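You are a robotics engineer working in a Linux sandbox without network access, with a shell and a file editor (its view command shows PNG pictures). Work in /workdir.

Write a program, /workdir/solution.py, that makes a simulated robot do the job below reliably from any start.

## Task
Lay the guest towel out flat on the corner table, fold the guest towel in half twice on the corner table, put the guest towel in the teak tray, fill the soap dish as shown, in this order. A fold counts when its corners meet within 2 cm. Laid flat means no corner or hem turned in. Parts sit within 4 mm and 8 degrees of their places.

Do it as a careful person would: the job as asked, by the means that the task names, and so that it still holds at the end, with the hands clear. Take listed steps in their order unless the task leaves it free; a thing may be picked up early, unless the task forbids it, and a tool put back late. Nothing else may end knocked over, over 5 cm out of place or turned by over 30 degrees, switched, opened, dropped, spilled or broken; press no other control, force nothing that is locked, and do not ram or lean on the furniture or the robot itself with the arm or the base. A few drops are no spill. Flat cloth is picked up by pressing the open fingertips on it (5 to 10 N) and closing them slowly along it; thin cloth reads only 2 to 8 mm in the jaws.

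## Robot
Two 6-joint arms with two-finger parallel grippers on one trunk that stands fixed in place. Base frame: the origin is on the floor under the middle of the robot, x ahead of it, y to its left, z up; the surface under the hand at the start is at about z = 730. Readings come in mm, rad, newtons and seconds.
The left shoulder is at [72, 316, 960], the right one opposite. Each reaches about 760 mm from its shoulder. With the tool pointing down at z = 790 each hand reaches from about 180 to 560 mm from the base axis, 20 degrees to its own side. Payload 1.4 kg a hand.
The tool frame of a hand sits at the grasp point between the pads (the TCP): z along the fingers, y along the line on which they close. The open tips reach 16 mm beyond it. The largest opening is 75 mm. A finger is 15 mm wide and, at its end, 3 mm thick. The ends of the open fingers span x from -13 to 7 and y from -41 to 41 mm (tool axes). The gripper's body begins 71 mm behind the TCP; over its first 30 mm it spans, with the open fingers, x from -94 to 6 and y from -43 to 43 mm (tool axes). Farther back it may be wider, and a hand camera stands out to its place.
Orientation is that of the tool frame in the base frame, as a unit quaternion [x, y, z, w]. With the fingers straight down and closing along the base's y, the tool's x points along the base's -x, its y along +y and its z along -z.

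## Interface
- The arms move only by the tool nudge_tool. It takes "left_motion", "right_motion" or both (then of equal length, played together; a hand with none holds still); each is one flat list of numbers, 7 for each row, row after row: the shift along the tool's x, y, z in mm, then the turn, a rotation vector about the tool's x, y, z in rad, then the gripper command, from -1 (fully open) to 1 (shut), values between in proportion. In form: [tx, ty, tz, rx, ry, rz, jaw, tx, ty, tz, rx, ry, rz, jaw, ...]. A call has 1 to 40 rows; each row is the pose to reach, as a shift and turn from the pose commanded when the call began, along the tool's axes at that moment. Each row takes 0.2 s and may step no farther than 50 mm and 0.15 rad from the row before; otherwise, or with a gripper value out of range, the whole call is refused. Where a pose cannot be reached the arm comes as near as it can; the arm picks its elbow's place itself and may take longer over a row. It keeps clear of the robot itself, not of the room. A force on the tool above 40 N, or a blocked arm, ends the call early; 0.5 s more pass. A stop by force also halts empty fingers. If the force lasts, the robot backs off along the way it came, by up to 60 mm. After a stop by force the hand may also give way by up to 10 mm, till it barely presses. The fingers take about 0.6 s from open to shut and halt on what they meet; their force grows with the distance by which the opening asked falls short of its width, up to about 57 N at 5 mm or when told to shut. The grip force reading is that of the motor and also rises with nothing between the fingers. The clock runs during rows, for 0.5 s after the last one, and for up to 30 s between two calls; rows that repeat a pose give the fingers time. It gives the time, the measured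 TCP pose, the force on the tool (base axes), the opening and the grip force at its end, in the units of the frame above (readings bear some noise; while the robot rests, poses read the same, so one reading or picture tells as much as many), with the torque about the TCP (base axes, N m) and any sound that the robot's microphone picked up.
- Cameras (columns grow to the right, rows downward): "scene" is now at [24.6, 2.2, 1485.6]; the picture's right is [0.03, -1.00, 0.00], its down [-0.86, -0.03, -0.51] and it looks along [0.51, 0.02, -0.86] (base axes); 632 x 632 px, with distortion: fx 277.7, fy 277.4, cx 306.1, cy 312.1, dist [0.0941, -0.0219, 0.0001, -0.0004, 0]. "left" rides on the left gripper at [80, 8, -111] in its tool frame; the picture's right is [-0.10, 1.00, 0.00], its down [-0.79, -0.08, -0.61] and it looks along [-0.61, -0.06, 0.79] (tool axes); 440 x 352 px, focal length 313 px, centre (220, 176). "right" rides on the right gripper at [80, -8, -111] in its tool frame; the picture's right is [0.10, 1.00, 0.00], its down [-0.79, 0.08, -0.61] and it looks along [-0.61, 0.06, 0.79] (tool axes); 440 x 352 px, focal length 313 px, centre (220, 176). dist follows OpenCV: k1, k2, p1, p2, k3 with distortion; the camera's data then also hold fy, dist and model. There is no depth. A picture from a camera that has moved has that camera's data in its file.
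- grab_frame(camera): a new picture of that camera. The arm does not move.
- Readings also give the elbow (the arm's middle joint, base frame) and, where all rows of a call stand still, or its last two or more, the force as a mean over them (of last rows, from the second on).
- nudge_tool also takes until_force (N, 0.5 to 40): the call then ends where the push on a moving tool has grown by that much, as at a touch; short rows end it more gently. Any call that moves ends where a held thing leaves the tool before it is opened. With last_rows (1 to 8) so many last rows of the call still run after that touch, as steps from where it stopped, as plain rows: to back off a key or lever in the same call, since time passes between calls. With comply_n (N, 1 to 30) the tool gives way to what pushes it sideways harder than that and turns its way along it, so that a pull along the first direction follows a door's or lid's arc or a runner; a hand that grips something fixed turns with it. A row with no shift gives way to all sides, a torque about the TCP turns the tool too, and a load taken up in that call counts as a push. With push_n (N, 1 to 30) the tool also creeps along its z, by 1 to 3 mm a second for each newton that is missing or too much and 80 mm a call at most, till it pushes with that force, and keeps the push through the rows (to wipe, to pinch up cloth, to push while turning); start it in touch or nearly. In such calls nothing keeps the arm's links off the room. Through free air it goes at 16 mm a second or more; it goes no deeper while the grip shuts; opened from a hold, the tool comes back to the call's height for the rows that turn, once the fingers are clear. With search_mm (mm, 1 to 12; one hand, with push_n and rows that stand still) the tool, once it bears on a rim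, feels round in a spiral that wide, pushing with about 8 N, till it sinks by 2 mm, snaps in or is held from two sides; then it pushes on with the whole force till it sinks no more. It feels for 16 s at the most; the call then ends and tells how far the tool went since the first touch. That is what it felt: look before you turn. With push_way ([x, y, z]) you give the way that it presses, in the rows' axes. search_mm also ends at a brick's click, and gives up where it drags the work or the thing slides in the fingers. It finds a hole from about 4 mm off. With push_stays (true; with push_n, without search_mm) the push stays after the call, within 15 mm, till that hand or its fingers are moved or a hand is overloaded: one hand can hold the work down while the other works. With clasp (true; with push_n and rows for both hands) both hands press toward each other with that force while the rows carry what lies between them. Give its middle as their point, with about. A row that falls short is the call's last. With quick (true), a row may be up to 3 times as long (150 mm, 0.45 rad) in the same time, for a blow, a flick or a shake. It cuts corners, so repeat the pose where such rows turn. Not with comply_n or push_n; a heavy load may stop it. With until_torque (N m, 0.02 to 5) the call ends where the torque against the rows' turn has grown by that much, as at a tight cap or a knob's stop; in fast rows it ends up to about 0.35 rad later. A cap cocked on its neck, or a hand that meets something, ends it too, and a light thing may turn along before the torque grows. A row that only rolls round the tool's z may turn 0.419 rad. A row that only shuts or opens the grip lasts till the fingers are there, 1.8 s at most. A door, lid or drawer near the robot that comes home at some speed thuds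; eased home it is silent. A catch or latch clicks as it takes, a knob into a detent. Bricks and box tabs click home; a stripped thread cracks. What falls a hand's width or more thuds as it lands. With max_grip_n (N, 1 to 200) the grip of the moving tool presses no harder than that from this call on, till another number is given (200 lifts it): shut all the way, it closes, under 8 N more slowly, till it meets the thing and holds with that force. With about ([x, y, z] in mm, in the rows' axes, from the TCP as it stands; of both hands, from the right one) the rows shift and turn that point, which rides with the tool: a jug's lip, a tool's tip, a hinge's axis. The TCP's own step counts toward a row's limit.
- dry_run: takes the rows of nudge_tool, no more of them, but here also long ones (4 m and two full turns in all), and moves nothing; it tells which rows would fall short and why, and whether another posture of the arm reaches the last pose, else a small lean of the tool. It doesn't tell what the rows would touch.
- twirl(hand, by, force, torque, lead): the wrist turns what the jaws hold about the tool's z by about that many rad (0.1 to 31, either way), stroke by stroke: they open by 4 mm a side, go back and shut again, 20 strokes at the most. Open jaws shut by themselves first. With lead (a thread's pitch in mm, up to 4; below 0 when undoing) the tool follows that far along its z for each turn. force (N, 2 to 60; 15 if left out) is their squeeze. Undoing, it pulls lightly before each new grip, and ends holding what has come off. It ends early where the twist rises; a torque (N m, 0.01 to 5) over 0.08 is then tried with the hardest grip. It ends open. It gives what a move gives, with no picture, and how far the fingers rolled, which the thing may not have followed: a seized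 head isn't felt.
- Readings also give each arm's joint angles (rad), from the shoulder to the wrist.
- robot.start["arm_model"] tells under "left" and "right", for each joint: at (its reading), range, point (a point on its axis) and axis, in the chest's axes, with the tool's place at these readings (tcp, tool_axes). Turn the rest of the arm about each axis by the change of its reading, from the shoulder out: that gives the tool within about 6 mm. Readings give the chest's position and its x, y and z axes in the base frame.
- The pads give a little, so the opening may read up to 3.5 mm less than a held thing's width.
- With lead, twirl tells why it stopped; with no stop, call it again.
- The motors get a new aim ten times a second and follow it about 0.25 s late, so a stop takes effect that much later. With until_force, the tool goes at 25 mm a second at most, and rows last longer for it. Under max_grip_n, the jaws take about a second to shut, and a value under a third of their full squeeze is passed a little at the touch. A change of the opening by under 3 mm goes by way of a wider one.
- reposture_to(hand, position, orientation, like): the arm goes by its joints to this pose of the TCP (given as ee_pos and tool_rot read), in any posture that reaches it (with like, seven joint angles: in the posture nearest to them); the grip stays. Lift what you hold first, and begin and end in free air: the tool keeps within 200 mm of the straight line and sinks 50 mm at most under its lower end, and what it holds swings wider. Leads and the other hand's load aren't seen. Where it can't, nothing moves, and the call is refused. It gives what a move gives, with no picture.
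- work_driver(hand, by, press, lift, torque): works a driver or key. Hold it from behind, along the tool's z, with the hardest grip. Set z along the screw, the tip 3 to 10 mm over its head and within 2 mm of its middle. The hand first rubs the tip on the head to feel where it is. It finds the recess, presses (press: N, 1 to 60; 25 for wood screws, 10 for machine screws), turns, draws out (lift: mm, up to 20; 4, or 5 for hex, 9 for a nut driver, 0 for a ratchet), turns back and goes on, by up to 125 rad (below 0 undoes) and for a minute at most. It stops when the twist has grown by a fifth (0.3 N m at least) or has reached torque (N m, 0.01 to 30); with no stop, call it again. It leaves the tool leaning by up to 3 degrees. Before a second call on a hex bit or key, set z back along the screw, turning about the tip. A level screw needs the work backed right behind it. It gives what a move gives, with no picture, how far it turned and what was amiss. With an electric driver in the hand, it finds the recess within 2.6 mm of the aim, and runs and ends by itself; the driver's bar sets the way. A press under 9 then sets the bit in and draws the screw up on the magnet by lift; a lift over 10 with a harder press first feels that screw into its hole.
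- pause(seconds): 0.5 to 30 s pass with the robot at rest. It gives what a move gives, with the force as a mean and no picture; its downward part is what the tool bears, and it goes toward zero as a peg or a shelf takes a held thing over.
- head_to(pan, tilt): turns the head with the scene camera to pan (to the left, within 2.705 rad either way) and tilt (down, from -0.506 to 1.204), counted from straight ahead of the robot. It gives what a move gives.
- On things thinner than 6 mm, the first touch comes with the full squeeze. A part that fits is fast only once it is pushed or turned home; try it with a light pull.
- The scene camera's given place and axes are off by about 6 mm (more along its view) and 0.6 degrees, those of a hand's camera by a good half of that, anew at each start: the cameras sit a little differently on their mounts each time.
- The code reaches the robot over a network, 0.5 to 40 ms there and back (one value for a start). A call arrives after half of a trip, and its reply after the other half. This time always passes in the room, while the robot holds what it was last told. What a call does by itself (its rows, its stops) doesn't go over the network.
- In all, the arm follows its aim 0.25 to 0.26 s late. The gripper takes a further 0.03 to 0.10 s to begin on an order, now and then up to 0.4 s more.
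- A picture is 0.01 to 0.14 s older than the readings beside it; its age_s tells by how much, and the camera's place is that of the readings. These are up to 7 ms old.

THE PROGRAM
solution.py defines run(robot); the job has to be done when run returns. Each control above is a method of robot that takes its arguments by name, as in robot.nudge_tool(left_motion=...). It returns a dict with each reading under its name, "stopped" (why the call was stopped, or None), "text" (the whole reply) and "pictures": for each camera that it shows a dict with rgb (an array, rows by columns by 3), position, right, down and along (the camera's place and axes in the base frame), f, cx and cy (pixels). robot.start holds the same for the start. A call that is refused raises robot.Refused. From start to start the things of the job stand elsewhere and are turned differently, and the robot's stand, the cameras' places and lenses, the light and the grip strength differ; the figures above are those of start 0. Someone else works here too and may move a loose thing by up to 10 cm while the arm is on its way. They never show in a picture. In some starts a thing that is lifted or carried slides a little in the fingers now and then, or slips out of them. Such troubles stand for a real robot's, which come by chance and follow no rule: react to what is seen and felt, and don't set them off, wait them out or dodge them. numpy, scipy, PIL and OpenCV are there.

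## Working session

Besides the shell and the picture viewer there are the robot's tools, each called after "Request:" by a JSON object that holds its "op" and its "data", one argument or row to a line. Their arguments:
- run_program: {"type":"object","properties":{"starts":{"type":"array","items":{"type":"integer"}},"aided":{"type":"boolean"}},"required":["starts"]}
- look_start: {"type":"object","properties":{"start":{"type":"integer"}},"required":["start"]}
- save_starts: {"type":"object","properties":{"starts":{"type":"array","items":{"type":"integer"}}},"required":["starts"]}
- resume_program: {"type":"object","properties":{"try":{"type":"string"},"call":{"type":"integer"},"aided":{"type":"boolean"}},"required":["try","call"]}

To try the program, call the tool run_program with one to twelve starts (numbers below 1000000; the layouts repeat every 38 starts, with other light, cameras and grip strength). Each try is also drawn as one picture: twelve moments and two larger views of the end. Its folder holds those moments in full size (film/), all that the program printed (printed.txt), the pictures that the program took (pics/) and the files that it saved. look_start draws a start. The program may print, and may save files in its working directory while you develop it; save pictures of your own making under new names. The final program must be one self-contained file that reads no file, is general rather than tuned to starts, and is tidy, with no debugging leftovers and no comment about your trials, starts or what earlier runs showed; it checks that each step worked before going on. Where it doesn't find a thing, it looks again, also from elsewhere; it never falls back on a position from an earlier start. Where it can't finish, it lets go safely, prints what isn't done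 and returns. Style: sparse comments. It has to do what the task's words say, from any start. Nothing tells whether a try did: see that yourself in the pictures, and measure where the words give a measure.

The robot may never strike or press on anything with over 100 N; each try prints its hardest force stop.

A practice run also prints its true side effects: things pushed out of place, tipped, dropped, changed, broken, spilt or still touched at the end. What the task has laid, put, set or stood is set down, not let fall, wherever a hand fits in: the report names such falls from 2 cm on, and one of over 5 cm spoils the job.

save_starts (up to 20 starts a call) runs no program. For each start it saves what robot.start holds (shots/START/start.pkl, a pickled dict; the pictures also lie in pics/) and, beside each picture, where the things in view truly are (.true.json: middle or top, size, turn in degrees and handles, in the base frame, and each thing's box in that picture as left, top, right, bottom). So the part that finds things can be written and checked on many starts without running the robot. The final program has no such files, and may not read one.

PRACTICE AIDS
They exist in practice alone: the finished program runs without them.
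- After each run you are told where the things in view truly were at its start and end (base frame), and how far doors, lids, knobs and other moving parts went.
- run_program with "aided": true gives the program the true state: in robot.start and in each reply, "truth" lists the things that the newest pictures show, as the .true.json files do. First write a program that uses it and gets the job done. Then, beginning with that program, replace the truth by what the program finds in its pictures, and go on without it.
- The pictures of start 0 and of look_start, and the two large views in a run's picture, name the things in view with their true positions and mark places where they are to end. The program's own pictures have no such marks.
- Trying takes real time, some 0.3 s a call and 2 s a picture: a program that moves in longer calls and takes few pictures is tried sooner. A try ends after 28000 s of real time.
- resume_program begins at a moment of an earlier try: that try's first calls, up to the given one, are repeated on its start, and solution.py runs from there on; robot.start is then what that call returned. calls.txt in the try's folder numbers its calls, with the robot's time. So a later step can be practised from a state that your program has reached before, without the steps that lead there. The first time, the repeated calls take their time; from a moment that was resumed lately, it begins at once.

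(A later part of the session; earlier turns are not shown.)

View /workdir/v/m0.png

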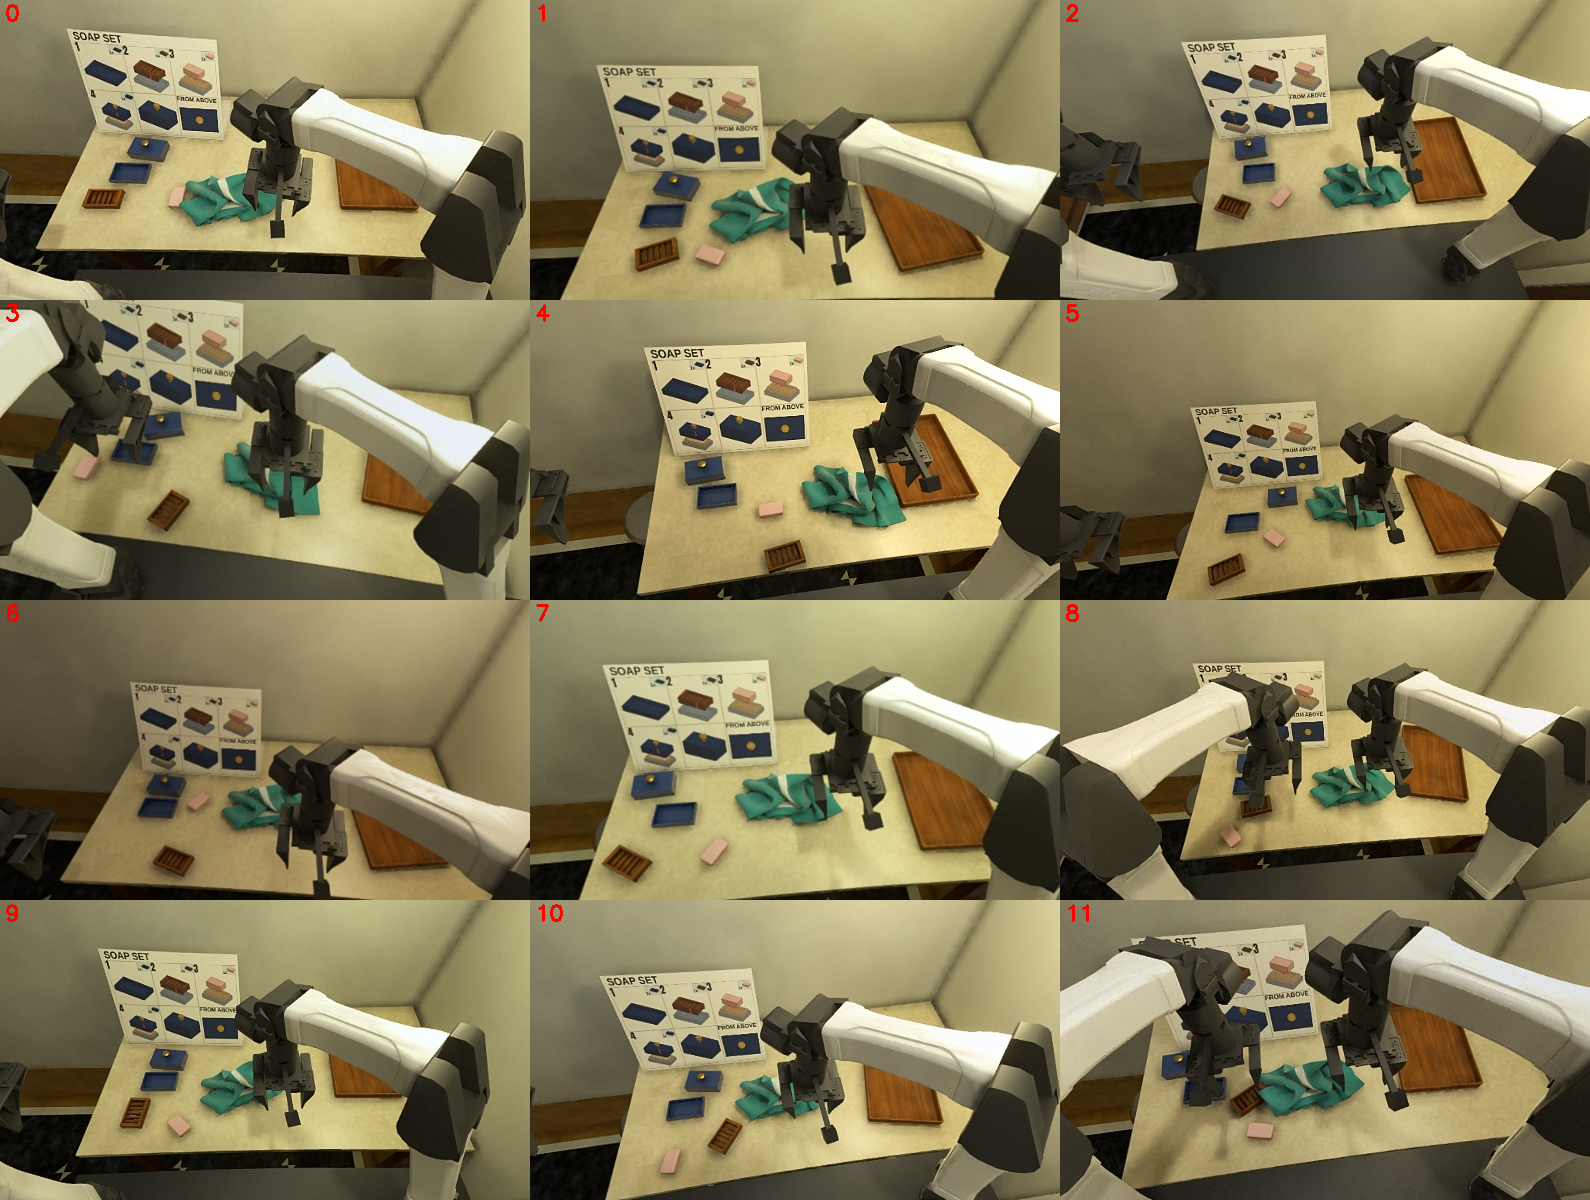

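View /workdir/v/m1.png

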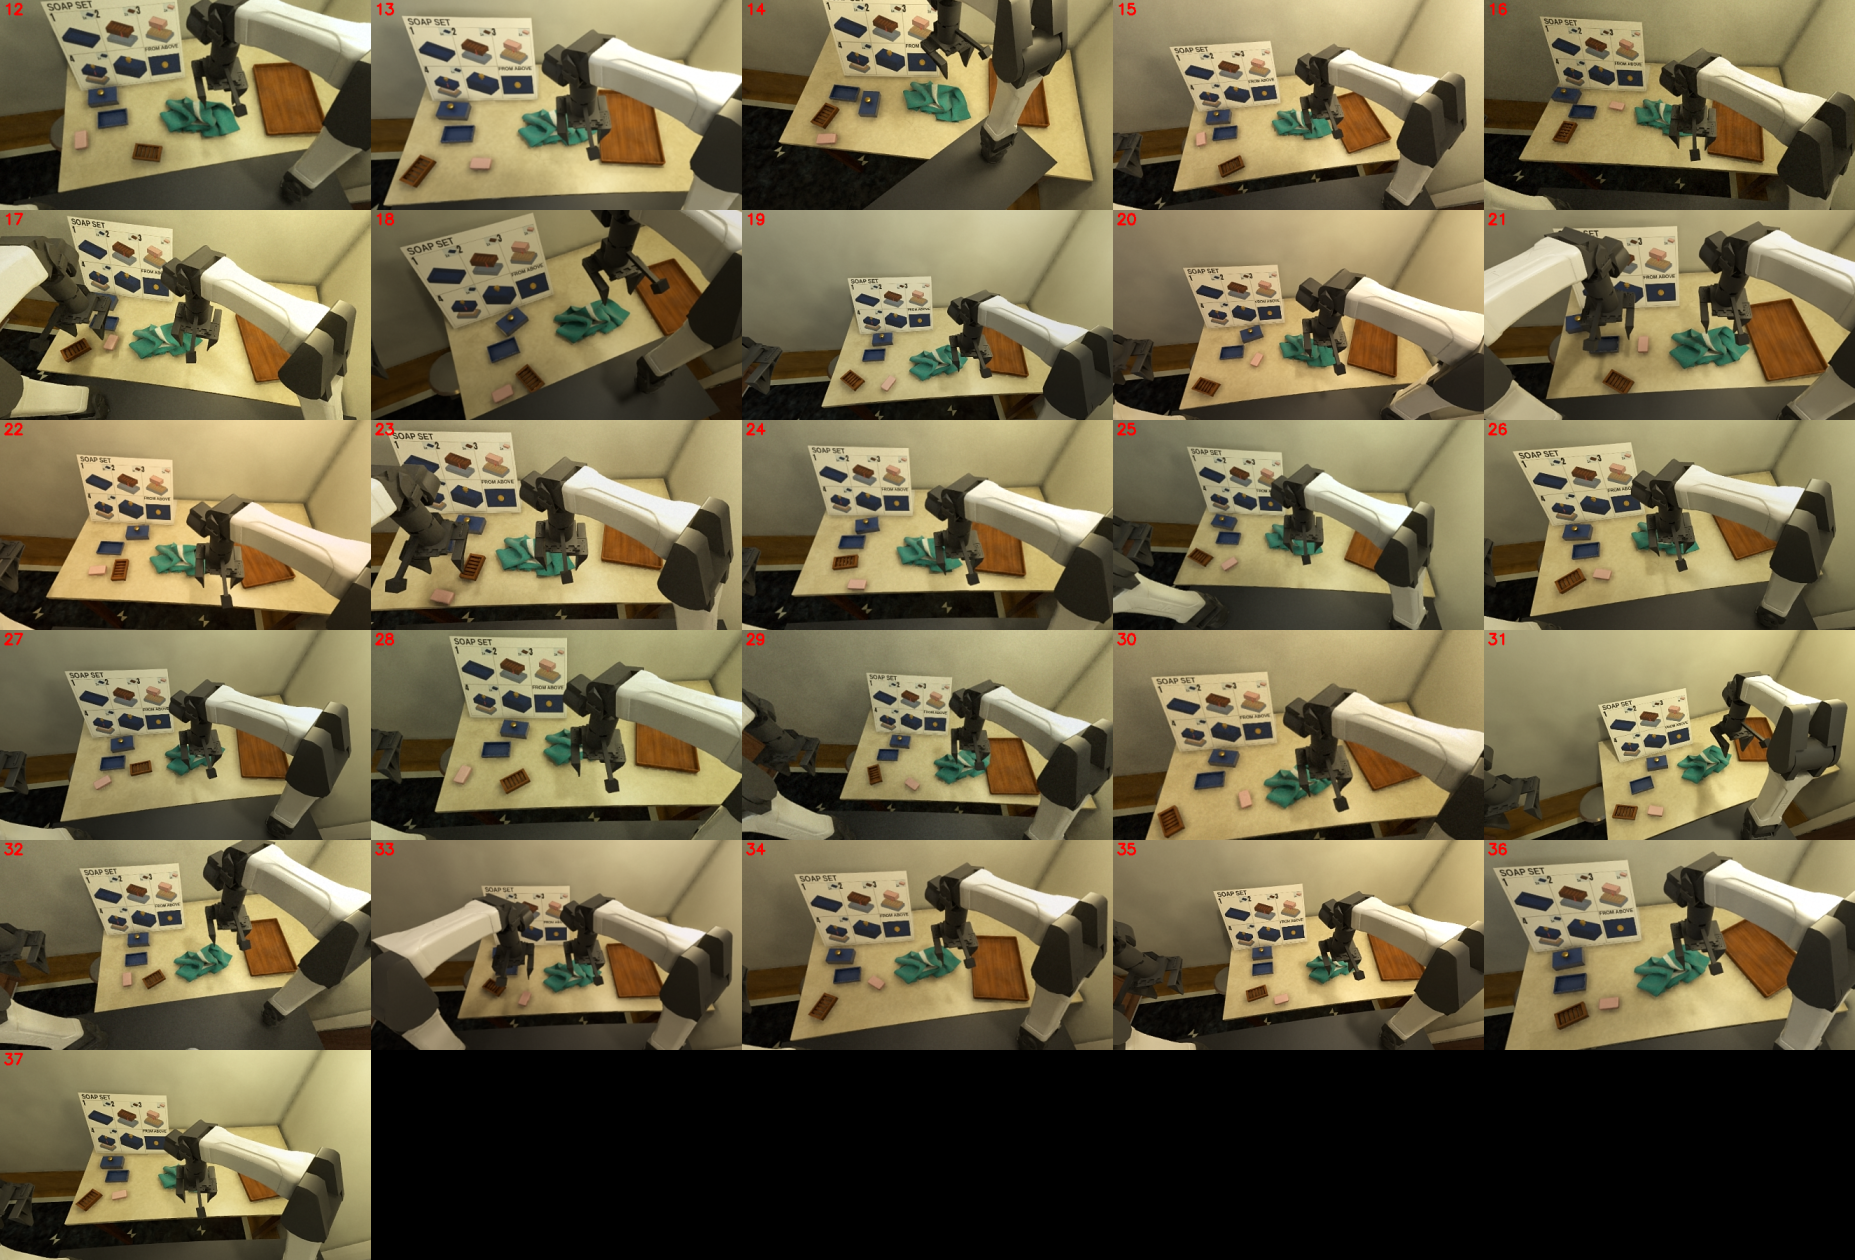

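View /workdir/v/z.png

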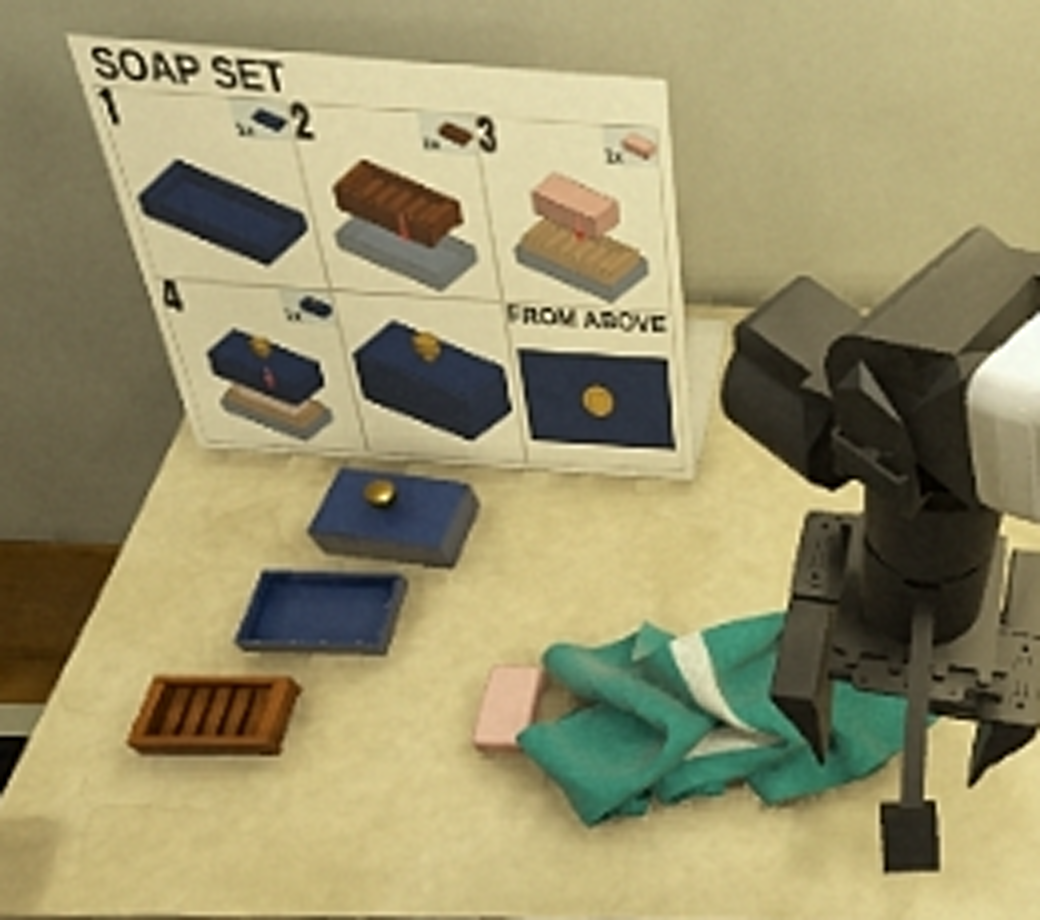

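```bash
cd /workdir && cat > dev/lay.py <<'E'
import pickle, json, numpy as np
def things(i):
    d={}
    for c in ('left','right','scene'):
        for th in json.load(open(f'/workdir/shots/{i}/pics/000_{c}.true.json'))['things']:
            d[th['name']]=th
    return d
if __name__=='__main__':
  names=set()
  for i in range(38):
    d=things(i); names|=set(d)
    s=pickle.load(open(f'/workdir/shots/{i}/start.pkl','rb'))
    def f(n):
        if n not in d: return '-'
        t=d[n]; c=t.get('centre',t.get('top')); return '%d,%d,%s'%(c[0],c[1],int(t['yaw']) if 'yaw' in t else '')
    sc=s['pictures']['scene']
    print(i,'tab',f('corner table'),'tw',f('guest towel'),'tray',f('teak tray') if 'teak tray' in d else f('vanity tray'),'dish',f('soap dish'),'lid',f('dish lid'),'dr',f('soap drainer'),'bar',f('soap bar'),'lf',f('leaflet'),'f%d'%sc['f'],s['head pan, tilt'],sc['rgb'].shape[0])
  print(names)
E
python3 dev/lay.py
```

```text
0 tab 545,80,-90 tw 394,159, tray 537,-284,-89 dish 482,470,-90 lid 571,436,-97 dr 390,518,-89 bar 401,311,179 lf - f277 [0.031, 1.031] 632
1 tab 545,-20,-90 tw 484,106, tray 481,-325,-79 dish 482,370,-90 lid 578,353,-105 dr 369,357,-72 bar 361,225,-111 lf - f313 [-0.03, 0.932] 632
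2 tab 495,-170,-90 tw 342,-125, tray 424,-401,-89 dish 432,220,-90 lid 533,249,95 dr 317,299,66 bar 333,147,-42 lf - f236 [-0.113, 1.129] 632
3 tab 495,80,-90 tw 408,91, tray - dish 432,470,-90 lid 530,416,-70 dr 276,323,158 bar 364,575,-6 lf 692,410,-90 f307 [0.152, 1.086] 632
4 tab 545,-220,-90 tw 429,-200, tray 538,-448,-89 dish 482,170,-90 lid 572,206,-84 dr 280,-1,-80 bar 418,25,-87 lf - f296 [-0.141, 1.018] 632
5 tab - tw 507,-83, tray 463,-462,-88 dish 482,270,-90 lid 572,136,92 dr 325,295,110 bar 410,160,48 lf - f239 [-0.103, 0.901] 632
6 tab - tw 548,75, tray 548,-318,-81 dish 532,420,-90 lid 620,420,-95 dr 358,315,72 bar 565,299,-33 lf - f279 [0.068, 0.873] 632
7 tab 545,-70,-90 tw 503,21, tray 481,-434,-91 dish 482,320,-90 lid 582,391,95 dr 353,409,59 bar 363,204,145 lf - f306 [-0.089, 0.956] 632
8 tab - tw 443,-82, tray 532,-402,-103 dish 482,270,-90 lid 578,267,-87 dr 394,239,-80 bar 297,307,40 lf - f237 [-0.066, 1.028] 632
9 tab - tw 451,95, tray 574,-323,-90 dish 482,370,-90 lid 570,356,-96 dr 368,417,-3 bar 323,280,47 lf - f255 [-0.014, 1.021] 632
10 tab 495,-70,-90 tw 429,26, tray 441,-382,-101 dish 432,320,-90 lid 524,268,-99 dr 322,196,147 bar 271,344,172 lf - f252 [-0.14, 1.037] 632
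11 tab 495,-70,-90 tw 400,42, tray 503,-345,-93 dish 432,320,-90 lid 523,383,95 dr 388,196,-58 bar 290,169,-103 lf 682,196,-89 f290 [-0.131, 1.08] 632
12 tab 495,-170,-90 tw 380,-90, tray 411,-462,-97 dish 432,220,-90 lid 530,250,-90 dr 274,104,-107 bar 363,331,3 lf - f304 [-0.171, 1.148] 632
13 tab - tw 441,12, tray 449,-269,-94 dish 432,370,-90 lid 533,403,-94 dr 296,470,155 bar 311,271,-95 lf - f315 [-0.04, 1.059] 632
14 tab - tw 377,-315, tray 206,-615,-133 dish - lid 527,-98,-41 dr 588,66,118 bar 493,106,-126 lf 672,-310,-129 f295 [-0.648, 1.141] 632
15 tab - tw 481,-40, tray 473,-321,-78 dish 482,320,-90 lid 576,357,-92 dr 310,277,-69 bar 464,425,11 lf - f245 [-0.14, 1.045] 632
16 tab - tw 521,103, tray 504,-228,-97 dish - lid 618,570,-95 dr 421,508,173 bar 575,323,-100 lf - f277 [0.058, 1.019] 632
17 tab 495,80,-90 tw 376,196, tray 439,-254,-74 dish 432,470,-90 lid 541,511,-94 dr 289,532,136 bar 341,408,-4 lf - f271 [0.148, 1.079] 632
18 tab - tw 364,-277, tray 341,-630,-94 dish 382,70,-90 lid 481,4,-68 dr 236,17,20 bar 227,117,94 lf - f302 [-0.408, 1.129] 632
19 tab 595,-120,-90 tw 460,-50, tray 542,-405,-102 dish - lid 630,238,-87 dr 399,346,-128 bar 371,181,-34 lf - f239 [-0.063, 0.908] 632
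20 tab - tw 401,-44, tray 411,-404,-113 dish 432,320,-90 lid 530,231,107 dr 272,406,-115 bar 377,197,-27 lf - f231 [-0.122, 1.018] 632
21 tab 445,-120,-90 tw 343,-119, tray 378,-411,-83 dish 382,270,-90 lid 484,373,101 dr 229,205,-122 bar 375,122,-1 lf 650,180,-90 f296 [-0.051, 1.103] 632
22 tab 595,30,-90 tw 484,90, tray 549,-238,-74 dish 532,420,-90 lid 626,314,-84 dr 421,345,6 bar 414,438,98 lf - f279 [0.068, 0.962] 632
23 tab 545,80,-90 tw 424,111, tray 539,-288,-101 dish 482,470,-90 lid 574,371,-98 dr 385,325,-13 bar 276,402,74 lf - f315 [-0.023, 1.028] 632
24 tab 595,-20,-90 tw 460,30, tray 522,-286,-98 dish 532,370,-90 lid 624,316,-79 dr 427,374,-83 bar 325,306,85 lf - f274 [-0.024, 1.002] 632
25 tab 495,30,-90 tw 436,102, tray - dish 432,420,-90 lid 526,464,-100 dr 321,520,65 bar 294,379,132 lf - f234 [0.042, 1.089] 632
26 tab - tw 448,-8, tray - dish 432,320,-90 lid 528,359,-96 dr 305,369,118 bar 314,250,73 lf - f270 [-0.152, 1.094] 632
27 tab - tw 422,-64, tray 429,-407,-98 dish 432,320,-90 lid 532,281,-84 dr 389,190,-83 bar 338,355,118 lf - f244 [-0.138, 1.086] 632
28 tab - tw 487,-56, tray 534,-407,-101 dish 482,270,-90 lid 577,204,-99 dr 343,185,-60 bar 376,379,163 lf - f307 [-0.019, 1.054] 632
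29 tab 545,-120,-90 tw 422,-115, tray 445,-349,-88 dish 482,270,-90 lid 568,215,-94 dr 365,315,-158 bar 319,125,-124 lf - f232 [0.037, 1.025] 632
30 tab - tw 423,-30, tray 535,-387,-78 dish 482,320,-90 lid 580,275,-103 dr 333,427,28 bar 382,180,15 lf - f296 [-0.117, 0.977] 632
31 tab 495,-370,-90 tw 433,-314, tray 508,-659,-110 dish 432,20,-90 lid 526,-84,-98 dr 327,115,-116 bar 286,-11,-118 lf - f238 [-0.347, 0.955] 632
32 tab 495,-170,-90 tw 363,-103, tray 419,-439,-91 dish 432,220,-90 lid 544,207,-92 dr 312,137,-64 bar 328,262,-176 lf - f235 [-0.141, 1.134] 632
33 tab - tw 430,-55, tray 466,-383,-89 dish 482,270,-90 lid 585,303,-83 dr 380,316,-121 bar 317,165,-20 lf - f234 [-0.042, 1.016] 632
34 tab 495,-70,-90 tw 436,-17, tray 392,-337,-100 dish 432,320,-90 lid 531,355,-98 dr 304,397,-28 bar 379,198,-130 lf - f264 [-0.122, 1.077] 632
35 tab - tw 443,-201, tray 476,-547,-95 dish 482,170,-90 lid 580,170,-90 dr 346,197,-78 bar 299,83,99 lf - f232 [-0.122, 1.052] 632
36 tab - tw 427,-51, tray 459,-412,-67 dish 432,320,-90 lid 538,333,-84 dr 308,305,109 bar 331,182,88 lf - f310 [-0.143, 1.068] 632
37 tab - tw 500,22, tray - dish 532,370,-90 lid 619,411,-90 dr 403,471,146 bar 421,339,-78 lf - f236 [-0.04, 1.011] 632
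{'soap bar', 'leaflet', 'guest towel', 'soap dish', 'corner table', 'teak tray', 'soap drainer', 'vanity tray', 'dish lid'}
```

```bash
cd /workdir && cat > dev/kin0.py <<'E'
import pickle, numpy as np
from scipy.spatial.transform import Rotation as Rot
np.set_printoptions(precision=3,suppress=True,linewidth=160)
for st in (0,5,14):
  s=pickle.load(open(f'/workdir/shots/{st}/start.pkl','rb'))
  print(st,s['chest position'],s['chest axes'],s['left_ee_pos'],s['right_ee_pos'],s['left_tool_rot'],s['right_tool_rot'])
  for h in ('left','right'):
    m=s['arm_model'][h]
    P=np.array(m['point']);A=np.array(m['axis']);at=np.array(m['at'])
    q=np.array([0,0,0,np.pi/2,0,np.pi/2,0.])
    R=np.eye(3);t=np.zeros(3);out=[]
    for j in (0,1,3,4,5,6):
        out.append(np.r_[R@P[j]+t,R@A[j]])
        r=Rot.from_rotvec(A[j]*(q[j]-at[j])).as_matrix()
        t=R@(P[j]-r@P[j])+t;R=R@r
    if st==0 or h=='right':
      print(h);print(np.array(out));print(R@np.array(m['tcp'])+t, (R@np.array(m['tool_axes']).T).T.ravel())
E
python3 dev/kin0.py; python3 -c "
import pickle
for i in range(38):
    s=pickle.load(open(f'/workdir/shots/{i}/start.pkl','rb')); print(i,s['left_ee_pos'],s['right_ee_pos'],s['pictures']['scene']['position'],s['pictures']['left']['f'],s['pictures']['right']['f'], 'dist' in s['pictures']['left'])
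" | awk 'NR%3==1'
```

```text
0 [0.2, 0.1, 960.1] [[1.0, 0.0, 0.0], [0.0, 1.0, 0.0], [0.0, 0.0, 1.0]] [186.3, 533.3, 997.8] [271.5, -0.1, 975.6] [-0.001, 1.0, 0.006, -0.003] [-0.003, 1.0, -0.001, -0.003]
left
[[ 60.    300.    -40.9     0.      0.     -1.   ]
 [ 80.02  300.025   0.     -0.      1.      0.   ]
 [ 80.036 300.014 263.952  -0.      1.      0.   ]
 [324.98  300.025 323.996  -0.      1.      0.   ]
 [398.93  300.018 363.492  -0.     -0.      1.   ]
 [434.285 300.025 324.011  -1.     -0.     -0.   ]]
[565.241 300.057 280.041] [ 0.  0. -1. -0.  1.  0.  1.  0.  0.]
right
[[  60.    -300.     -40.9      0.       0.       1.   ]
 [  80.001 -300.031    0.       0.       1.       0.   ]
 [  79.907 -299.972  264.007    0.       1.      -0.   ]
 [ 324.989 -300.038  323.933    0.       1.      -0.   ]
 [ 399.    -300.035  363.445   -0.       0.      -1.   ]
 [ 434.29  -300.015  323.97     1.      -0.      -0.   ]]
[ 565.203 -300.114  279.894] [-0.  0. -1.  0.  1.  0.  1. -0. -0.]
5 [-0.2, -0.1, 959.9] [[1.0, 0.0, 0.0], [0.0, 1.0, 0.0], [0.0, 0.0, 1.0]] [264.4, 459.6, 974.6] [306.1, -129.0, 974.3] [-0.001, 1.0, 0.006, 0.0] [-0.002, 1.0, 0.0, -0.004]
right
[[  60.    -300.     -40.9      0.       0.       1.   ]
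 [  79.946 -299.999   -0.      -0.       1.       0.   ]
 [  79.999 -299.942  264.047   -0.       1.      -0.   ]
 [ 324.983 -299.95   324.037   -0.       1.       0.   ]
 [ 399.029 -300.023  363.551    0.       0.      -1.   ]
 [ 434.285 -300.019  324.073    1.       0.       0.   ]]
[ 565.313 -300.03   280.036] [ 0.  0. -1. -0.  1.  0.  1.  0.  0.]
14 [0.1, -0.1, 960.0] [[1.0, 0.0, 0.0], [0.0, 1.0, 0.0], [0.0, 0.0, 1.0]] [313.6, 357.2, 974.0] [312.8, -355.1, 974.7] [-0.002, 1.0, 0.003, 0.0] [-0.003, 1.0, -0.002, 0.001]
right
[[  60.    -300.     -40.9      0.       0.       1.   ]
 [  80.026 -299.995   -0.      -0.       1.       0.   ]
 [  80.039 -299.947  264.016   -0.       1.       0.   ]
 [ 325.026 -299.966  324.016   -0.       1.       0.   ]
 [ 399.029 -300.024  363.482    0.       0.      -1.   ]
 [ 434.326 -299.985  323.964    1.       0.       0.   ]]
[ 565.346 -299.928  280.018] [ 0.  0. -1. -0.  1.  0.  1.  0.  0.]
0 [186.3, 533.3, 997.8] [271.5, -0.1, 975.6] [  24.6    2.2 1485.6] 313.0 313.0 False
3 [292.5, 359.2, 974.3] [271.8, 29.0, 973.5] [  20.    10.  1481.8] 313.0 313.0 False
6 [215.5, 510.2, 974.7] [269.4, -44.8, 973.9] [  34.6    5.5 1497.7] 313.0 313.0 False
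9 [217.7, 501.1, 1017.5] [270.9, -26.8, 974.1] [ 2.5400e+01 -1.1000e+00  1.4863e+03] 313.0 313.0 False
12 [272.1, 446.5, 1007.4] [302.4, -140.2, 974.0] [  15.2  -10.6 1477.8] 313.0 313.0 False
15 [232.5, 494.6, 972.4] [314.6, -109.9, 974.4] [  23.1   -9.7 1484.6] 313.0 313.0 False
18 [314.2, 351.9, 972.2] [272.4, -285.0, 1019.4] [  12.4  -25.2 1479. ] 313.0 313.0 False
21 [293.6, 159.3, 974.7] [302.1, -136.2, 973.9] [  19.4   -3.3 1480.7] 313.0 313.0 False
24 [224.7, 503.8, 973.7] [265.6, -64.9, 974.5] [  26.7   -1.8 1487.7] 313.0 313.0 False
27 [243.1, 488.4, 974.0] [265.1, -67.7, 974.2] [  20.1   -9.1 1481.8] 313.0 313.0 False
30 [240.5, 485.0, 973.9] [259.6, -85.9, 998.9] [  27.9   -8.7 1489.5] 313.0 313.0 False
33 [304.4, 139.5, 974.6] [317.7, -97.3, 974.6] [  25.8   -3.  1486.8] 313.0 313.0 False
36 [242.4, 484.6, 973.7] [314.0, -113.3, 974.9] [  21.4   -9.8 1483.1] 313.0 313.0 False
```

```bash
cd /workdir && cat > dev/base0.py <<'E'
import time, pickle
import numpy as np, cv2
from scipy.spatial.transform import Rotation as Rot
np.set_printoptions(precision=1,suppress=True,linewidth=160)
TABLE=730.
BASE={'left':np.array([60.,300.]),'right':np.array([60.,-300.])}
DOWN=np.diag([-1.,1.,-1.])
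def rot(v): return Rot.from_rotvec(v).as_matrix()
def rotz(a): return rot([0,0,a])
def rvec(R): return Rot.from_matrix(R).as_rotvec()
def ik(side,p,R):
    w=np.asarray(p,float)-166.3*R[:,2]-44*R[:,0]
    d=w[:2]-BASE[side]
    yaw=np.arctan2(d[1],d[0])
    M=rotz(-yaw)@R
    z=M[:,2]
    swing=np.arcsin(np.clip(z[1],-1,1)); pitch=np.arctan2(-z[2],z[0])
    y=(rot([0,pitch,0])@rotz(swing)).T@M[:,1]
    roll=np.arctan2(y[2],y[1])
    r=np.hypot(*d)-20-74*np.cos(pitch); h=w[2]-960+74*np.sin(pitch)
    L=np.hypot(r,h); a,b=264.,252.24
    c=np.clip((L*L-a*a-b*b)/(2*a*b),-1,1); bend=np.arccos(c)
    sh=np.arctan2(r,h)-np.arctan2(b*np.sin(bend),a+b*c)
    el=bend+0.2402
    wr=pitch-sh-(el-np.pi/2)
    return np.array([yaw,sh,el,wr,swing,roll]),L
def pose(yaw=0.,tilt=0.,toward=None):
    toward=yaw if toward is None else toward
    return rot(np.array([np.sin(toward),-np.cos(toward),0])*tilt)@rotz(yaw)@DOWN
class Bot:
    def __init__(s,robot):
        s.r=robot; s.last=robot.start; s.log=[]
        s.cmd={h:s.meas(h) for h in BASE}
        s.jaw={h:(-1. if s.last[h+'_finger_gap']>70 else 1.) for h in BASE}
    def meas(s,h):
        return np.array(s.last[h+'_ee_pos'],float),Rot.from_quat(s.last[h+'_tool_rot']).as_matrix()
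    def rows(s,paths,**kw):
        n=max(len(v) for v in paths.values())
        for k in range(0,n,40):
            a={};end={}
            for h,v in paths.items():
                v=(list(v)+[v[-1]]*(n-len(v)))[k:k+40]
                p0,R0=s.cmd[h]
                a[h+'_motion']=[float(x) for p,R,j in v for x in np.r_[R0.T@(p-p0),rvec(R0.T@R),j]]
                end[h]=v[-1]
            t=time.time()
            s.last=s.r.nudge_tool(**a,**kw)
            for h,(p,R,j) in end.items():
                s.cmd[h]=(np.array(p,float),R); s.jaw[h]=j
                pm,Rm=s.meas(h)
                print('t%.1f (%.1fs) %s n%d cmd'%(s.last['time_s'],time.time()-t,h[0],len(a[h+'_motion'])//7),p,'err',pm-p,np.degrees(rvec(Rm@R.T)),'F',s.last[h+'_ft_force'],'gap',s.last[h+'_finger_gap'],s.last[h+'_finger_force'],s.last['stopped'] or '',list(s.last.get('pictures',{})))
            if s.last['stopped']:
                for h in end: s.cmd[h]=s.meas(h)
                break
        return s.last
    def line(s,h,way,step=35,turn=0.12,n=None,hold=0):
        p0,R0=s.cmd[h]; j0=s.jaw[h]; out=[]
        for p,R,j in way:
            p=p0 if p is None else np.array(p,float); R=R0 if R is None else R; j=j0 if j is None else j
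            v=rvec(R@R0.T)
            m=n or int(max(1,np.ceil(np.linalg.norm(p-p0)/step),np.ceil(np.linalg.norm(v)/turn)))
            out+=[(p0+(p-p0)*t,rot(v*t)@R0,j0+(j-j0)*t) for t in np.arange(1,m+1)/m]
            p0,R0,j0=p,R,j
        return out+[out[-1]]*hold
    def go(s,h,p=None,R=None,j=None,step=35,n=None,hold=0,**kw):
        return s.rows({h:s.line(h,[(p,R,j)],step=step,n=n,hold=hold)},**kw)
    def snap(s,c,name=None):
        t=time.time()
        r=s.r.grab_frame(camera=c)
        print('snap',c,name,'%.1fs'%(time.time()-t))
        if name: pickle.dump(r,open(name+'.pkl','wb'))
        return r
def truth(r,name):
    for t in r.get('truth',[]):
        if t['name']==name: return t
E
cat > dev/e1.py <<'E'
def run(robot):
    import os
    print(os.getcwd(), [a for a in dir(robot) if not a.startswith('_')])
    b=Bot(robot)
    print(robot.start.get('truth'))
    r=b.go('right',[230,-480,1000],pose(-0.6))
    print(r['text']); print(r.keys())
    r=b.snap('scene','s0'); print(r['text']); print(r.keys())
    print(robot.dry_run(right_motion=[-400,0,0,0,0,0,-1]))
    b.go('right',[330,-120,900],pose(0.5))
    b.snap('right','r0')
    b.go('right',[330,-120,900],pose(0.5))
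    b.go('right',[350,-120,790],pose(0.5),j=1)
    b.snap('right','r1'); b.snap('scene','s1')
    r=b.go('right',[350,-120,720],step=4,until_force=4)
    print(r['text'])
    b.go('right',hold=2)
    b.go('right',hold=2)
    b.snap('right','r2'); b.snap('scene','s2')
    b.go('right',[350,-120,790],pose(0.5),j=-1)
    for z in (770,760,755,750,745,740,735,730,725):
        b.go('right',[350,-120,z],hold=2)
    b.snap('right','r3')
    b.go('right',[350,-120,850])
E
cat dev/base0.py dev/e1.py > solution.py
```

```text
(no output)
```

Request:
{"op": "run_program", "data": {
  "starts": [0],
  "aided": true
}}

```text
start 0: the program ran to its end; ended at 23 s after 26 calls; force stops 0; side effects: none; picture: runs/003_start0/film.png
truly, at the start (base frame, mm): guest towel middle [394.0, 159.0, 753.0], its own corners [[406.0, 263.0, 733.0], [361.0, 106.0, 733.0], [408.0, -13.0, 733.0], [460.0, 275.0, 733.0]], 24% lying open; corner table top [545.0, 80.0, 730.0], turned -90.0 degrees; vanity tray top [537.0, -284.0, 736.0], turned -89.0 degrees; soap drainer middle [390.0, 518.0, 741.0], turned -89.0 degrees; soap bar middle [401.0, 311.0, 740.0], turned 179.0 degrees; dish lid middle [571.0, 436.0, 756.0], turned -97.0 degrees; soap dish middle [482.0, 470.0, 738.0], turned -90.0 degrees
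truly, at the end (base frame, mm): guest towel middle [394.0, 159.0, 753.0], its own corners [[406.0, 263.0, 733.0], [361.0, 106.0, 733.0], [408.0, -13.0, 733.0], [460.0, 275.0, 733.0]], 24% lying open; corner table top [545.0, 80.0, 730.0], turned -90.0 degrees; vanity tray top [537.0, -284.0, 736.0], turned -89.0 degrees; soap drainer middle [390.0, 518.0, 741.0], turned -89.0 degrees; soap bar middle [401.0, 311.0, 740.0], turned 179.0 degrees; dish lid middle [571.0, 436.0, 756.0], turned -97.0 degrees; teak tray middle [537.0, -284.0, 744.0], turned -89.0 degrees; soap dish middle [482.0, 470.0, 738.0], turned -90.0 degrees

left_ft_force: [-0.3, 0.7, 0.1]
left_torque: [-0.01, 0.02, 0.02]
left_finger_gap: 75.1
left_finger_force: 0.0
left_joint angles: [-0.932, 0.059, 0.0, 1.696, 1.382, 1.583, -0.932]
left_elbow: [81.1, 328.0, 1224.0]
right_ee_pos: [360.5, -128.6, 786.2]
right_tool_rot: [-0.241, 0.97, -0.011, 0.006]
right_ft_force: [-0.8, 1.0, 0.2]
right_torque: [0.04, 0.03, 0.01]
right_finger_gap: 0.0
right_finger_force: 44.4
right_joint angles: [0.525, 0.654, 0.0, 1.759, 0.723, 1.597, 0.04]
right_elbow: [215.8, -208.9, 1169.1]
right joints allow a turn about the tool's z of: [2.094, -2.094]
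chest position: [0.2, 0.1, 960.1]
chest axes: [[1.0, 0.0, 0.0], [0.0, 1.0, 0.0], [0.0, 0.0, 1.0]]
head pan, tilt: [0.031, 1.031]
hardest press of base, trunk or arm so far: 34 N
stops so far: 1
stopped in row 1 (right hand): the force on the tool changed by as much as was asked; the commanded pose now lies on the row's line, as far along as the tool got
t9.6 (1.0s) r n3 cmd [ 360.5 -128.6  786.2] err [ 0.  -0.1  0. ] [0. 0. 0.] F [0.3, 0.2, 0.0] gap 0.0 43.8  []
t10.8 (1.1s) r n3 cmd [ 360.5 -128.6  786.2] err [ 0.  -0.1 -0.1] [0. 0. 0.] F [0.2, 0.3, -0.3] gap 0.0 44.0  []
snap right r2 0.7s
snap scene s2 1.0s
t12.0 (1.2s) r n1 cmd [ 350. -120.  790.] err [-1.6 -3.3 -1.9] [-0.3  0.3  0.1] F [1.2, -0.4, -1.7] gap 74.9 0.1  []
t13.1 (1.0s) r n3 cmd [ 350. -120.  770.] err [ 0.8 -2.   2.7] [ 0.1 -0.3 -0. ] F [3.1, 1.9, -1.3] gap 74.9 0.0  []
t14.2 (1.6s) r n3 cmd [ 350. -120.  760.] err [-0.1 -1.7  2. ] [ 0.1 -0.2  0.1] F [0.2, 0.1, 0.9] gap 74.9 0.1  []
t15.4 (1.0s) r n3 cmd [ 350. -120.  755.] err [ 0.5 -1.3  1.5] [-0.1 -0.1  0.1] F [-0.3, -0.5, 0.5] gap 74.9 0.1  []
t16.5 (0.9s) r n3 cmd [ 350. -120.  750.] err [ 0.8 -0.8  1.2] [ 0.1 -0.2  0.1] F [0.6, 0.3, 0.2] gap 74.9 0.1  []
t17.6 (1.7s) r n3 cmd [ 350. -120.  745.] err [ 1.3 -1.2  3.7] [ 0.1 -0.2 -0. ] F [-1.4, -0.9, 3.0] gap 74.7 0.0  []
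t18.7 (0.9s) r n3 cmd [ 350. -120.  740.] err [ 1.2 -1.1  8.7] [ 0.1 -0.2 -0. ] F [-1.4, 0.0, 5.2] gap 74.7 0.1  []
t19.8 (0.9s) r n3 cmd [ 350. -120.  735.] err [ 1.2 -1.2 13.6] [-0.1 -0.3 -0. ] F [-2.2, -1.1, 8.6] gap 74.7 0.1  []
t20.9 (0.9s) r n3 cmd [ 350. -120.  730.] err [ 1.4 -1.6 18.6] [-0.1 -0.3 -0. ] F [-2.0, -1.0, 11.1] gap 74.7 0.0  []
t22.1 (1.0s) r n3 cmd [ 350. -120.  725.] err [ 1.5 -1.7 23.5] [-0.2 -0.1 -0. ] F [-3.7, -1.5, 13.4] gap 74.5 0.1  []
snap right r3 1.2s
t23.4 (1.7s) r n4 cmd [ 350. -120.  850.] err [-2.7 -5.  -3.7] [-0.4  0.2  0.2] F [-0.1, -0.5, -1.5] gap 74.9 0.1  []
```

```bash
cd /workdir; ls -R runs/003_start0 | tr '\n' ' '; grep -v '^left_\|^chest\|^head\|^right_' runs/003_start0/printed.txt | cut -c1-700 | head -32; head -5 runs/003_start0/calls.txt | cut -c1-200
```

```text
runs/003_start0: calls.txt film film.png pics printed.txt r0.pkl r1.pkl r2.pkl r3.pkl s0.pkl s1.pkl s2.pkl solution.py  runs/003_start0/film: 00_0s.png 01_3s.png 02_3s.png 03_8s.png 04_8s.png 05_11s.png 06_11s.png 07_16s.png 08_16s.png 09_22s.png 10_22s.png 11_23s.png  runs/003_start0/pics: 000_left.json 000_left.png 000_right.json 000_right.png 000_scene.json 000_scene.png 002_scene.json 002_scene.png 005_right.json 005_right.png 008_right.json 008_right.png 009_scene.json 009_scene.png 013_right.json 013_right.png 014_scene.json 014_scene.png 027_right.json 027_right.png /workdir/runs/003_start0 ['Refused', 'start']
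[{'name': 'guest towel', 'centre': [394.0, 159.0, 753.0], 'corners': [[441.0, 293.0, 743.0], [308.0, 235.0, 740.0], [408.0, -13.0, 733.0], [448.0, 28.0, 748.0]], 'top_z': 818.0, 'own_corners': [[406.0, 263.0, 733.0], [361.0, 106.0, 733.0], [408.0, -13.0, 733.0], [460.0, 275.0, 733.0]], 'lies_open': 0.24}, {'name': 'corner table', 'top': [545.0, 80.0, 730.0], 'size': [1130.0, 590.0], 'yaw': -90.0}, {'name': 'vanity tray', 'top': [537.0, -284.0, 736.0], 'size': [208.0, 308.0], 'yaw': -89.0}, {'name': 'soap drainer', 'centre': [390.0, 518.0, 741.0], 'size': [96.0, 56.0, 22.0], 'yaw': -89.0, 'tilt': 0, 'foot_top_z': [730.0, 752.0]}, {'name': 'soap bar', 'centre': [401.0, 311.0, 740.0], 'size': [
t3.4 (3.3s) r n14 cmd [ 230. -480. 1000.] err [-9.3 93.2  8.5] [ 4.4  3.8 10.8] F [-1.1, 3.4, 0.2] gap 75.1 0.1 stopped in row 14 (right hand): the arm was blocked (forearm on something outside); the commanded pose is now the measured one []
time_s: 3.4
right joints allow a turn about the tool's z of: [1.92, -1.745]
the right forearm leant on something, up to 36 N
hardest press of base, trunk or arm so far: 34 N
stops so far: 1
stopped in row 14 (right hand): the arm was blocked (forearm on something outside); the commanded pose is now the measured one
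dict_keys(['stopped', 'text', 'time_s', 'left_ee_pos', 'left_tool_rot', 'left_ft_force', 'left_torque', 'left_finger_gap', 'left_finger_force', 'left_joint angles', 'left_elbow', 'right_ee_pos', 'right_tool_rot', 'right_ft_force', 'right_torque', 'right_finger_gap', 'right_finger_force', 'right_joint angles', 'right_elbow', "right joints allow a turn about the tool's z of", 'the right forearm leant on something, up to 36 N', 'chest position', 'chest axes', 'head pan, tilt', 'hardest press of base, trunk or arm so far', 'stops so far', 'stopped in row 14 (right hand)', 'truth', 'pictures'])
snap scene s0 1.2s
taken
dict_keys(['stopped', 'text', 'taken', 'truth', 'pictures'])
{'stopped': None, 'text': 'right hand would fall short: row 1 (row 1: joint 4 at its end (1 is at the shoulder); short by 268.0 mm and 0.0 rad; no clear posture reaches the last pose from here)', 'right hand would fall short': 'row 1 (row 1: joint 4 at its end (1 is at the shoulder); short by 268.0 mm and 0.0 rad; no clear posture reaches the last pose from here)', 'truth': [{'name': 'guest towel', 'centre': [394.0, 159.0, 753.0], 'corners': [[441.0, 293.0, 743.0], [308.0, 235.0, 740.0], [408.0, -13.0, 733.0], [448.0, 28.0, 748.0]], 'top_z': 818.0, 'own_corners': [[406.0, 263.0, 733.0], [361.0, 106.0, 733.0], [408.0, -13.0, 733.0], [460.0, 275.0, 733.0]], 'lies_open': 0.24}, {'name': 'corner
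t5.7 (1.8s) r n9 cmd [ 330. -120.  900.] err [ 5.4 -9.2 -3.6] [-1.  -0.7 -0.6] F [-5.0, -3.3, 0.3] gap 75.1 0.0  []
snap right r0 0.7s
t6.5 (0.7s) r n1 cmd [ 330. -120.  900.] err [ 5.4 -9.2 -3.5] [-0.9 -0.7 -0.6] F [-1.1, -0.8, -0.2] gap 75.1 0.0  []
t7.8 (1.2s) r n4 cmd [ 350. -120.  790.] err [10.3 -8.3 -3.8] [-1.1 -1.1 -0.7] F [-0.3, -1.1, 0.9] gap 0.0 43.9  []
snap right r1 0.7s
snap scene s1 1.3s
t8.5 (0.9s) r n18 cmd [ 350. -120.  720.] err [10.5 -8.6 66.2] [-1.1 -1.  -0.7] F [-0.8, 1.0, 0.2] gap 0.0 44.4 stopped in row 1 (right hand): the force on the tool changed by as much as was asked; the commanded pose now lies on the row's line, as far along as the tool got []
time_s: 8.5
right joints allow a turn about the tool's z of: [2.094, -2.094]
hardest press of base, trunk or arm so far: 34 N
stops so far: 1
stopped in row 1 (right hand): the force on the tool changed by as much as was asked; the commanded pose now lies on the row's line, as far along as the tool got
t9.6 (1.0s) r n3 cmd [ 360.5 -128.6  786.2] err [ 0.  -0.1  0. ] [0. 0. 0.] F [0.3, 0.2, 0.0] gap 0.0 43.8  []
t10.8 (1.1s) r n3 cmd [ 360.5 -128.6  786.2] err [ 0.  -0.1 -0.1] [0. 0. 0.] F [0.2, 0.3, -0.3] gap 0.0 44.0  []
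snap right r2 0.7s
snap scene s2 1.0s
t12.0 (1.2s) r n1 cmd [ 350. -120.  790.] err [-1.6 -3.3 -1.9] [-0.3  0.3  0.1] F [1.2, -0.4, -1.7] gap 74.9 0.1  []
t13.1 (1.0s) r n3 cmd [ 350. -120.  770.] err [ 0.8 -2.   2.7] [ 0.1 -0.3 -0. ] F [3.1, 1.9, -1.3] gap 74.9 0.0  []
1 3.4 s nudge_tool
2 3.4 s grab_frame
3 3.4 s dry_run
4 5.7 s nudge_tool
5 5.7 s grab_frame
```

View /workdir/runs/003_start0/film.png

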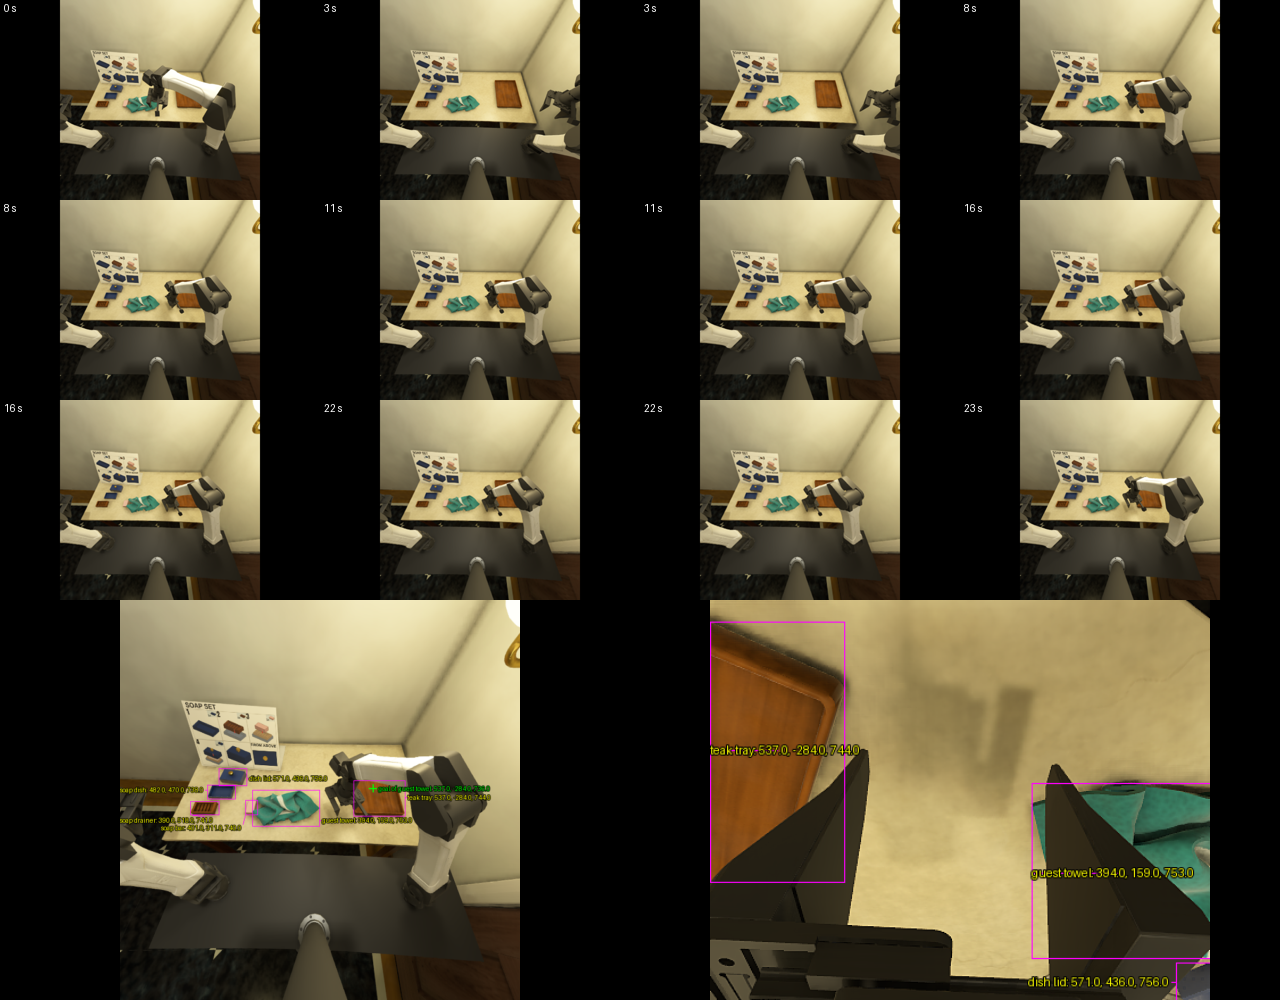

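```bash
cd /workdir && cat >> dev/base0.py <<'E'
class Cam:
    def __init__(s,d):
        s.rgb=d['rgb']; s.p=np.array(d['position'],float)
        s.R=np.array([d['right'],d['down'],d['along']],float).T
        s.K=np.array([[d['f'],0,d['cx']],[0,d.get('fy',d['f']),d['cy']],[0,0,1.]])
        s.dist=np.array(d.get('dist',np.zeros(5)),float)
    def px(s,P):
        P=np.asarray(P,float); q=(P.reshape(-1,3)-s.p)@s.R
        x,y=q[:,0]/q[:,2],q[:,1]/q[:,2]; k1,k2,p1,p2,k3=s.dist; r2=x*x+y*y; g=1+r2*(k1+r2*(k2+r2*k3))
        u=x*g+2*p1*x*y+p2*(r2+2*x*x); v=y*g+p1*(r2+2*y*y)+2*p2*x*y
        return np.c_[u*s.K[0,0]+s.K[0,2],v*s.K[1,1]+s.K[1,2]].reshape(P.shape[:-1]+(2,))
    def ray(s,uv):
        uv=np.asarray(uv,float); n=cv2.undistortPoints(uv.reshape(-1,1,2),s.K,s.dist)[:,0]
        return (np.c_[n,np.ones(len(n))]@s.R.T).reshape(uv.shape[:-1]+(3,))
    def at(s,uv,z):
        d=s.ray(uv); return s.p+d*((z-s.p[2])/d[...,2])[...,None]
    def top(s,x0,x1,y0,y1,z=733,res=1.):
        X,Y=np.meshgrid(np.arange(x1,x0,-res),np.arange(y1,y0,-res),indexing='ij')
        uv=s.px(np.dstack([X,Y,np.full_like(X,z)])).astype(np.float32)
        return cv2.remap(s.rgb,uv[...,0],uv[...,1],cv2.INTER_CUBIC)
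def bearing(h,p): return np.arctan2(p[1]-BASE[h][1],p[0]-BASE[h][0])
def tw(b):
    t=truth(b.last,'guest towel'); 
    if t: print('   towel',t['own_corners'],t['lies_open'],t['top_z'])
E
cat > dev/e2.py <<'E'
def run(robot):
    b=Bot(robot)
    def sn(n,cs=('scene',)):
        for c in cs: r=b.snap(c,n+c)
        t=truth(r,'guest towel')
        if t: print('   towel',t['own_corners'],t['lies_open'],t['top_z'])
    t=truth(robot.start,'guest towel'); c=np.array(t['centre']); C=np.array(t['own_corners'][2])
    b.go('right',[240,-300,1000],pose(0)); sn('a')
    for h in ('left','right'):
        a=bearing(h,c); p0,R0=b.cmd[h]
        b.go(h,np.r_[c[:2]-30*np.array([np.cos(a),np.sin(a)]),900],pose(a,-0.15),hold=1); sn('b',(h,))
        if h=='left': b.go(h,p0,R0)
    u=(c-C)[:2]; u/=np.linalg.norm(u)
    g=C[:2]+u*25
    a=np.arctan2(u[1],u[0])
    print(ik('right',np.r_[g,746],pose(a)))
    b.go('right',np.r_[g,800],pose(a),j=-0.3); sn('c',('right',))
    b.go('right',np.r_[g,735],step=15,hold=1); sn('d',('right',))
    b.go('right',j=1,n=8,hold=2); sn('e',('right',))
    b.go('right',np.r_[g,850],step=20); sn('f',('right','scene'))
    b.go('right',[400,-50,1000],pose(a,0.3,0.6),step=20); sn('g',('right','scene'))
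    print(ik('right',[430,-50,1200],pose(0.6,1.0)),ik('right',[430,-50,1330],pose(0.6,1.5)))
    b.go('right',[430,-50,1200],pose(0.6,1.0),step=20); sn('h',('right','scene'))
    b.go('right',[430,-50,1330],pose(0.6,1.5),step=20,hold=3); sn('i',('right','scene'))
E
cat dev/base0.py dev/e2.py > solution.py
```

```text
(no output)
```

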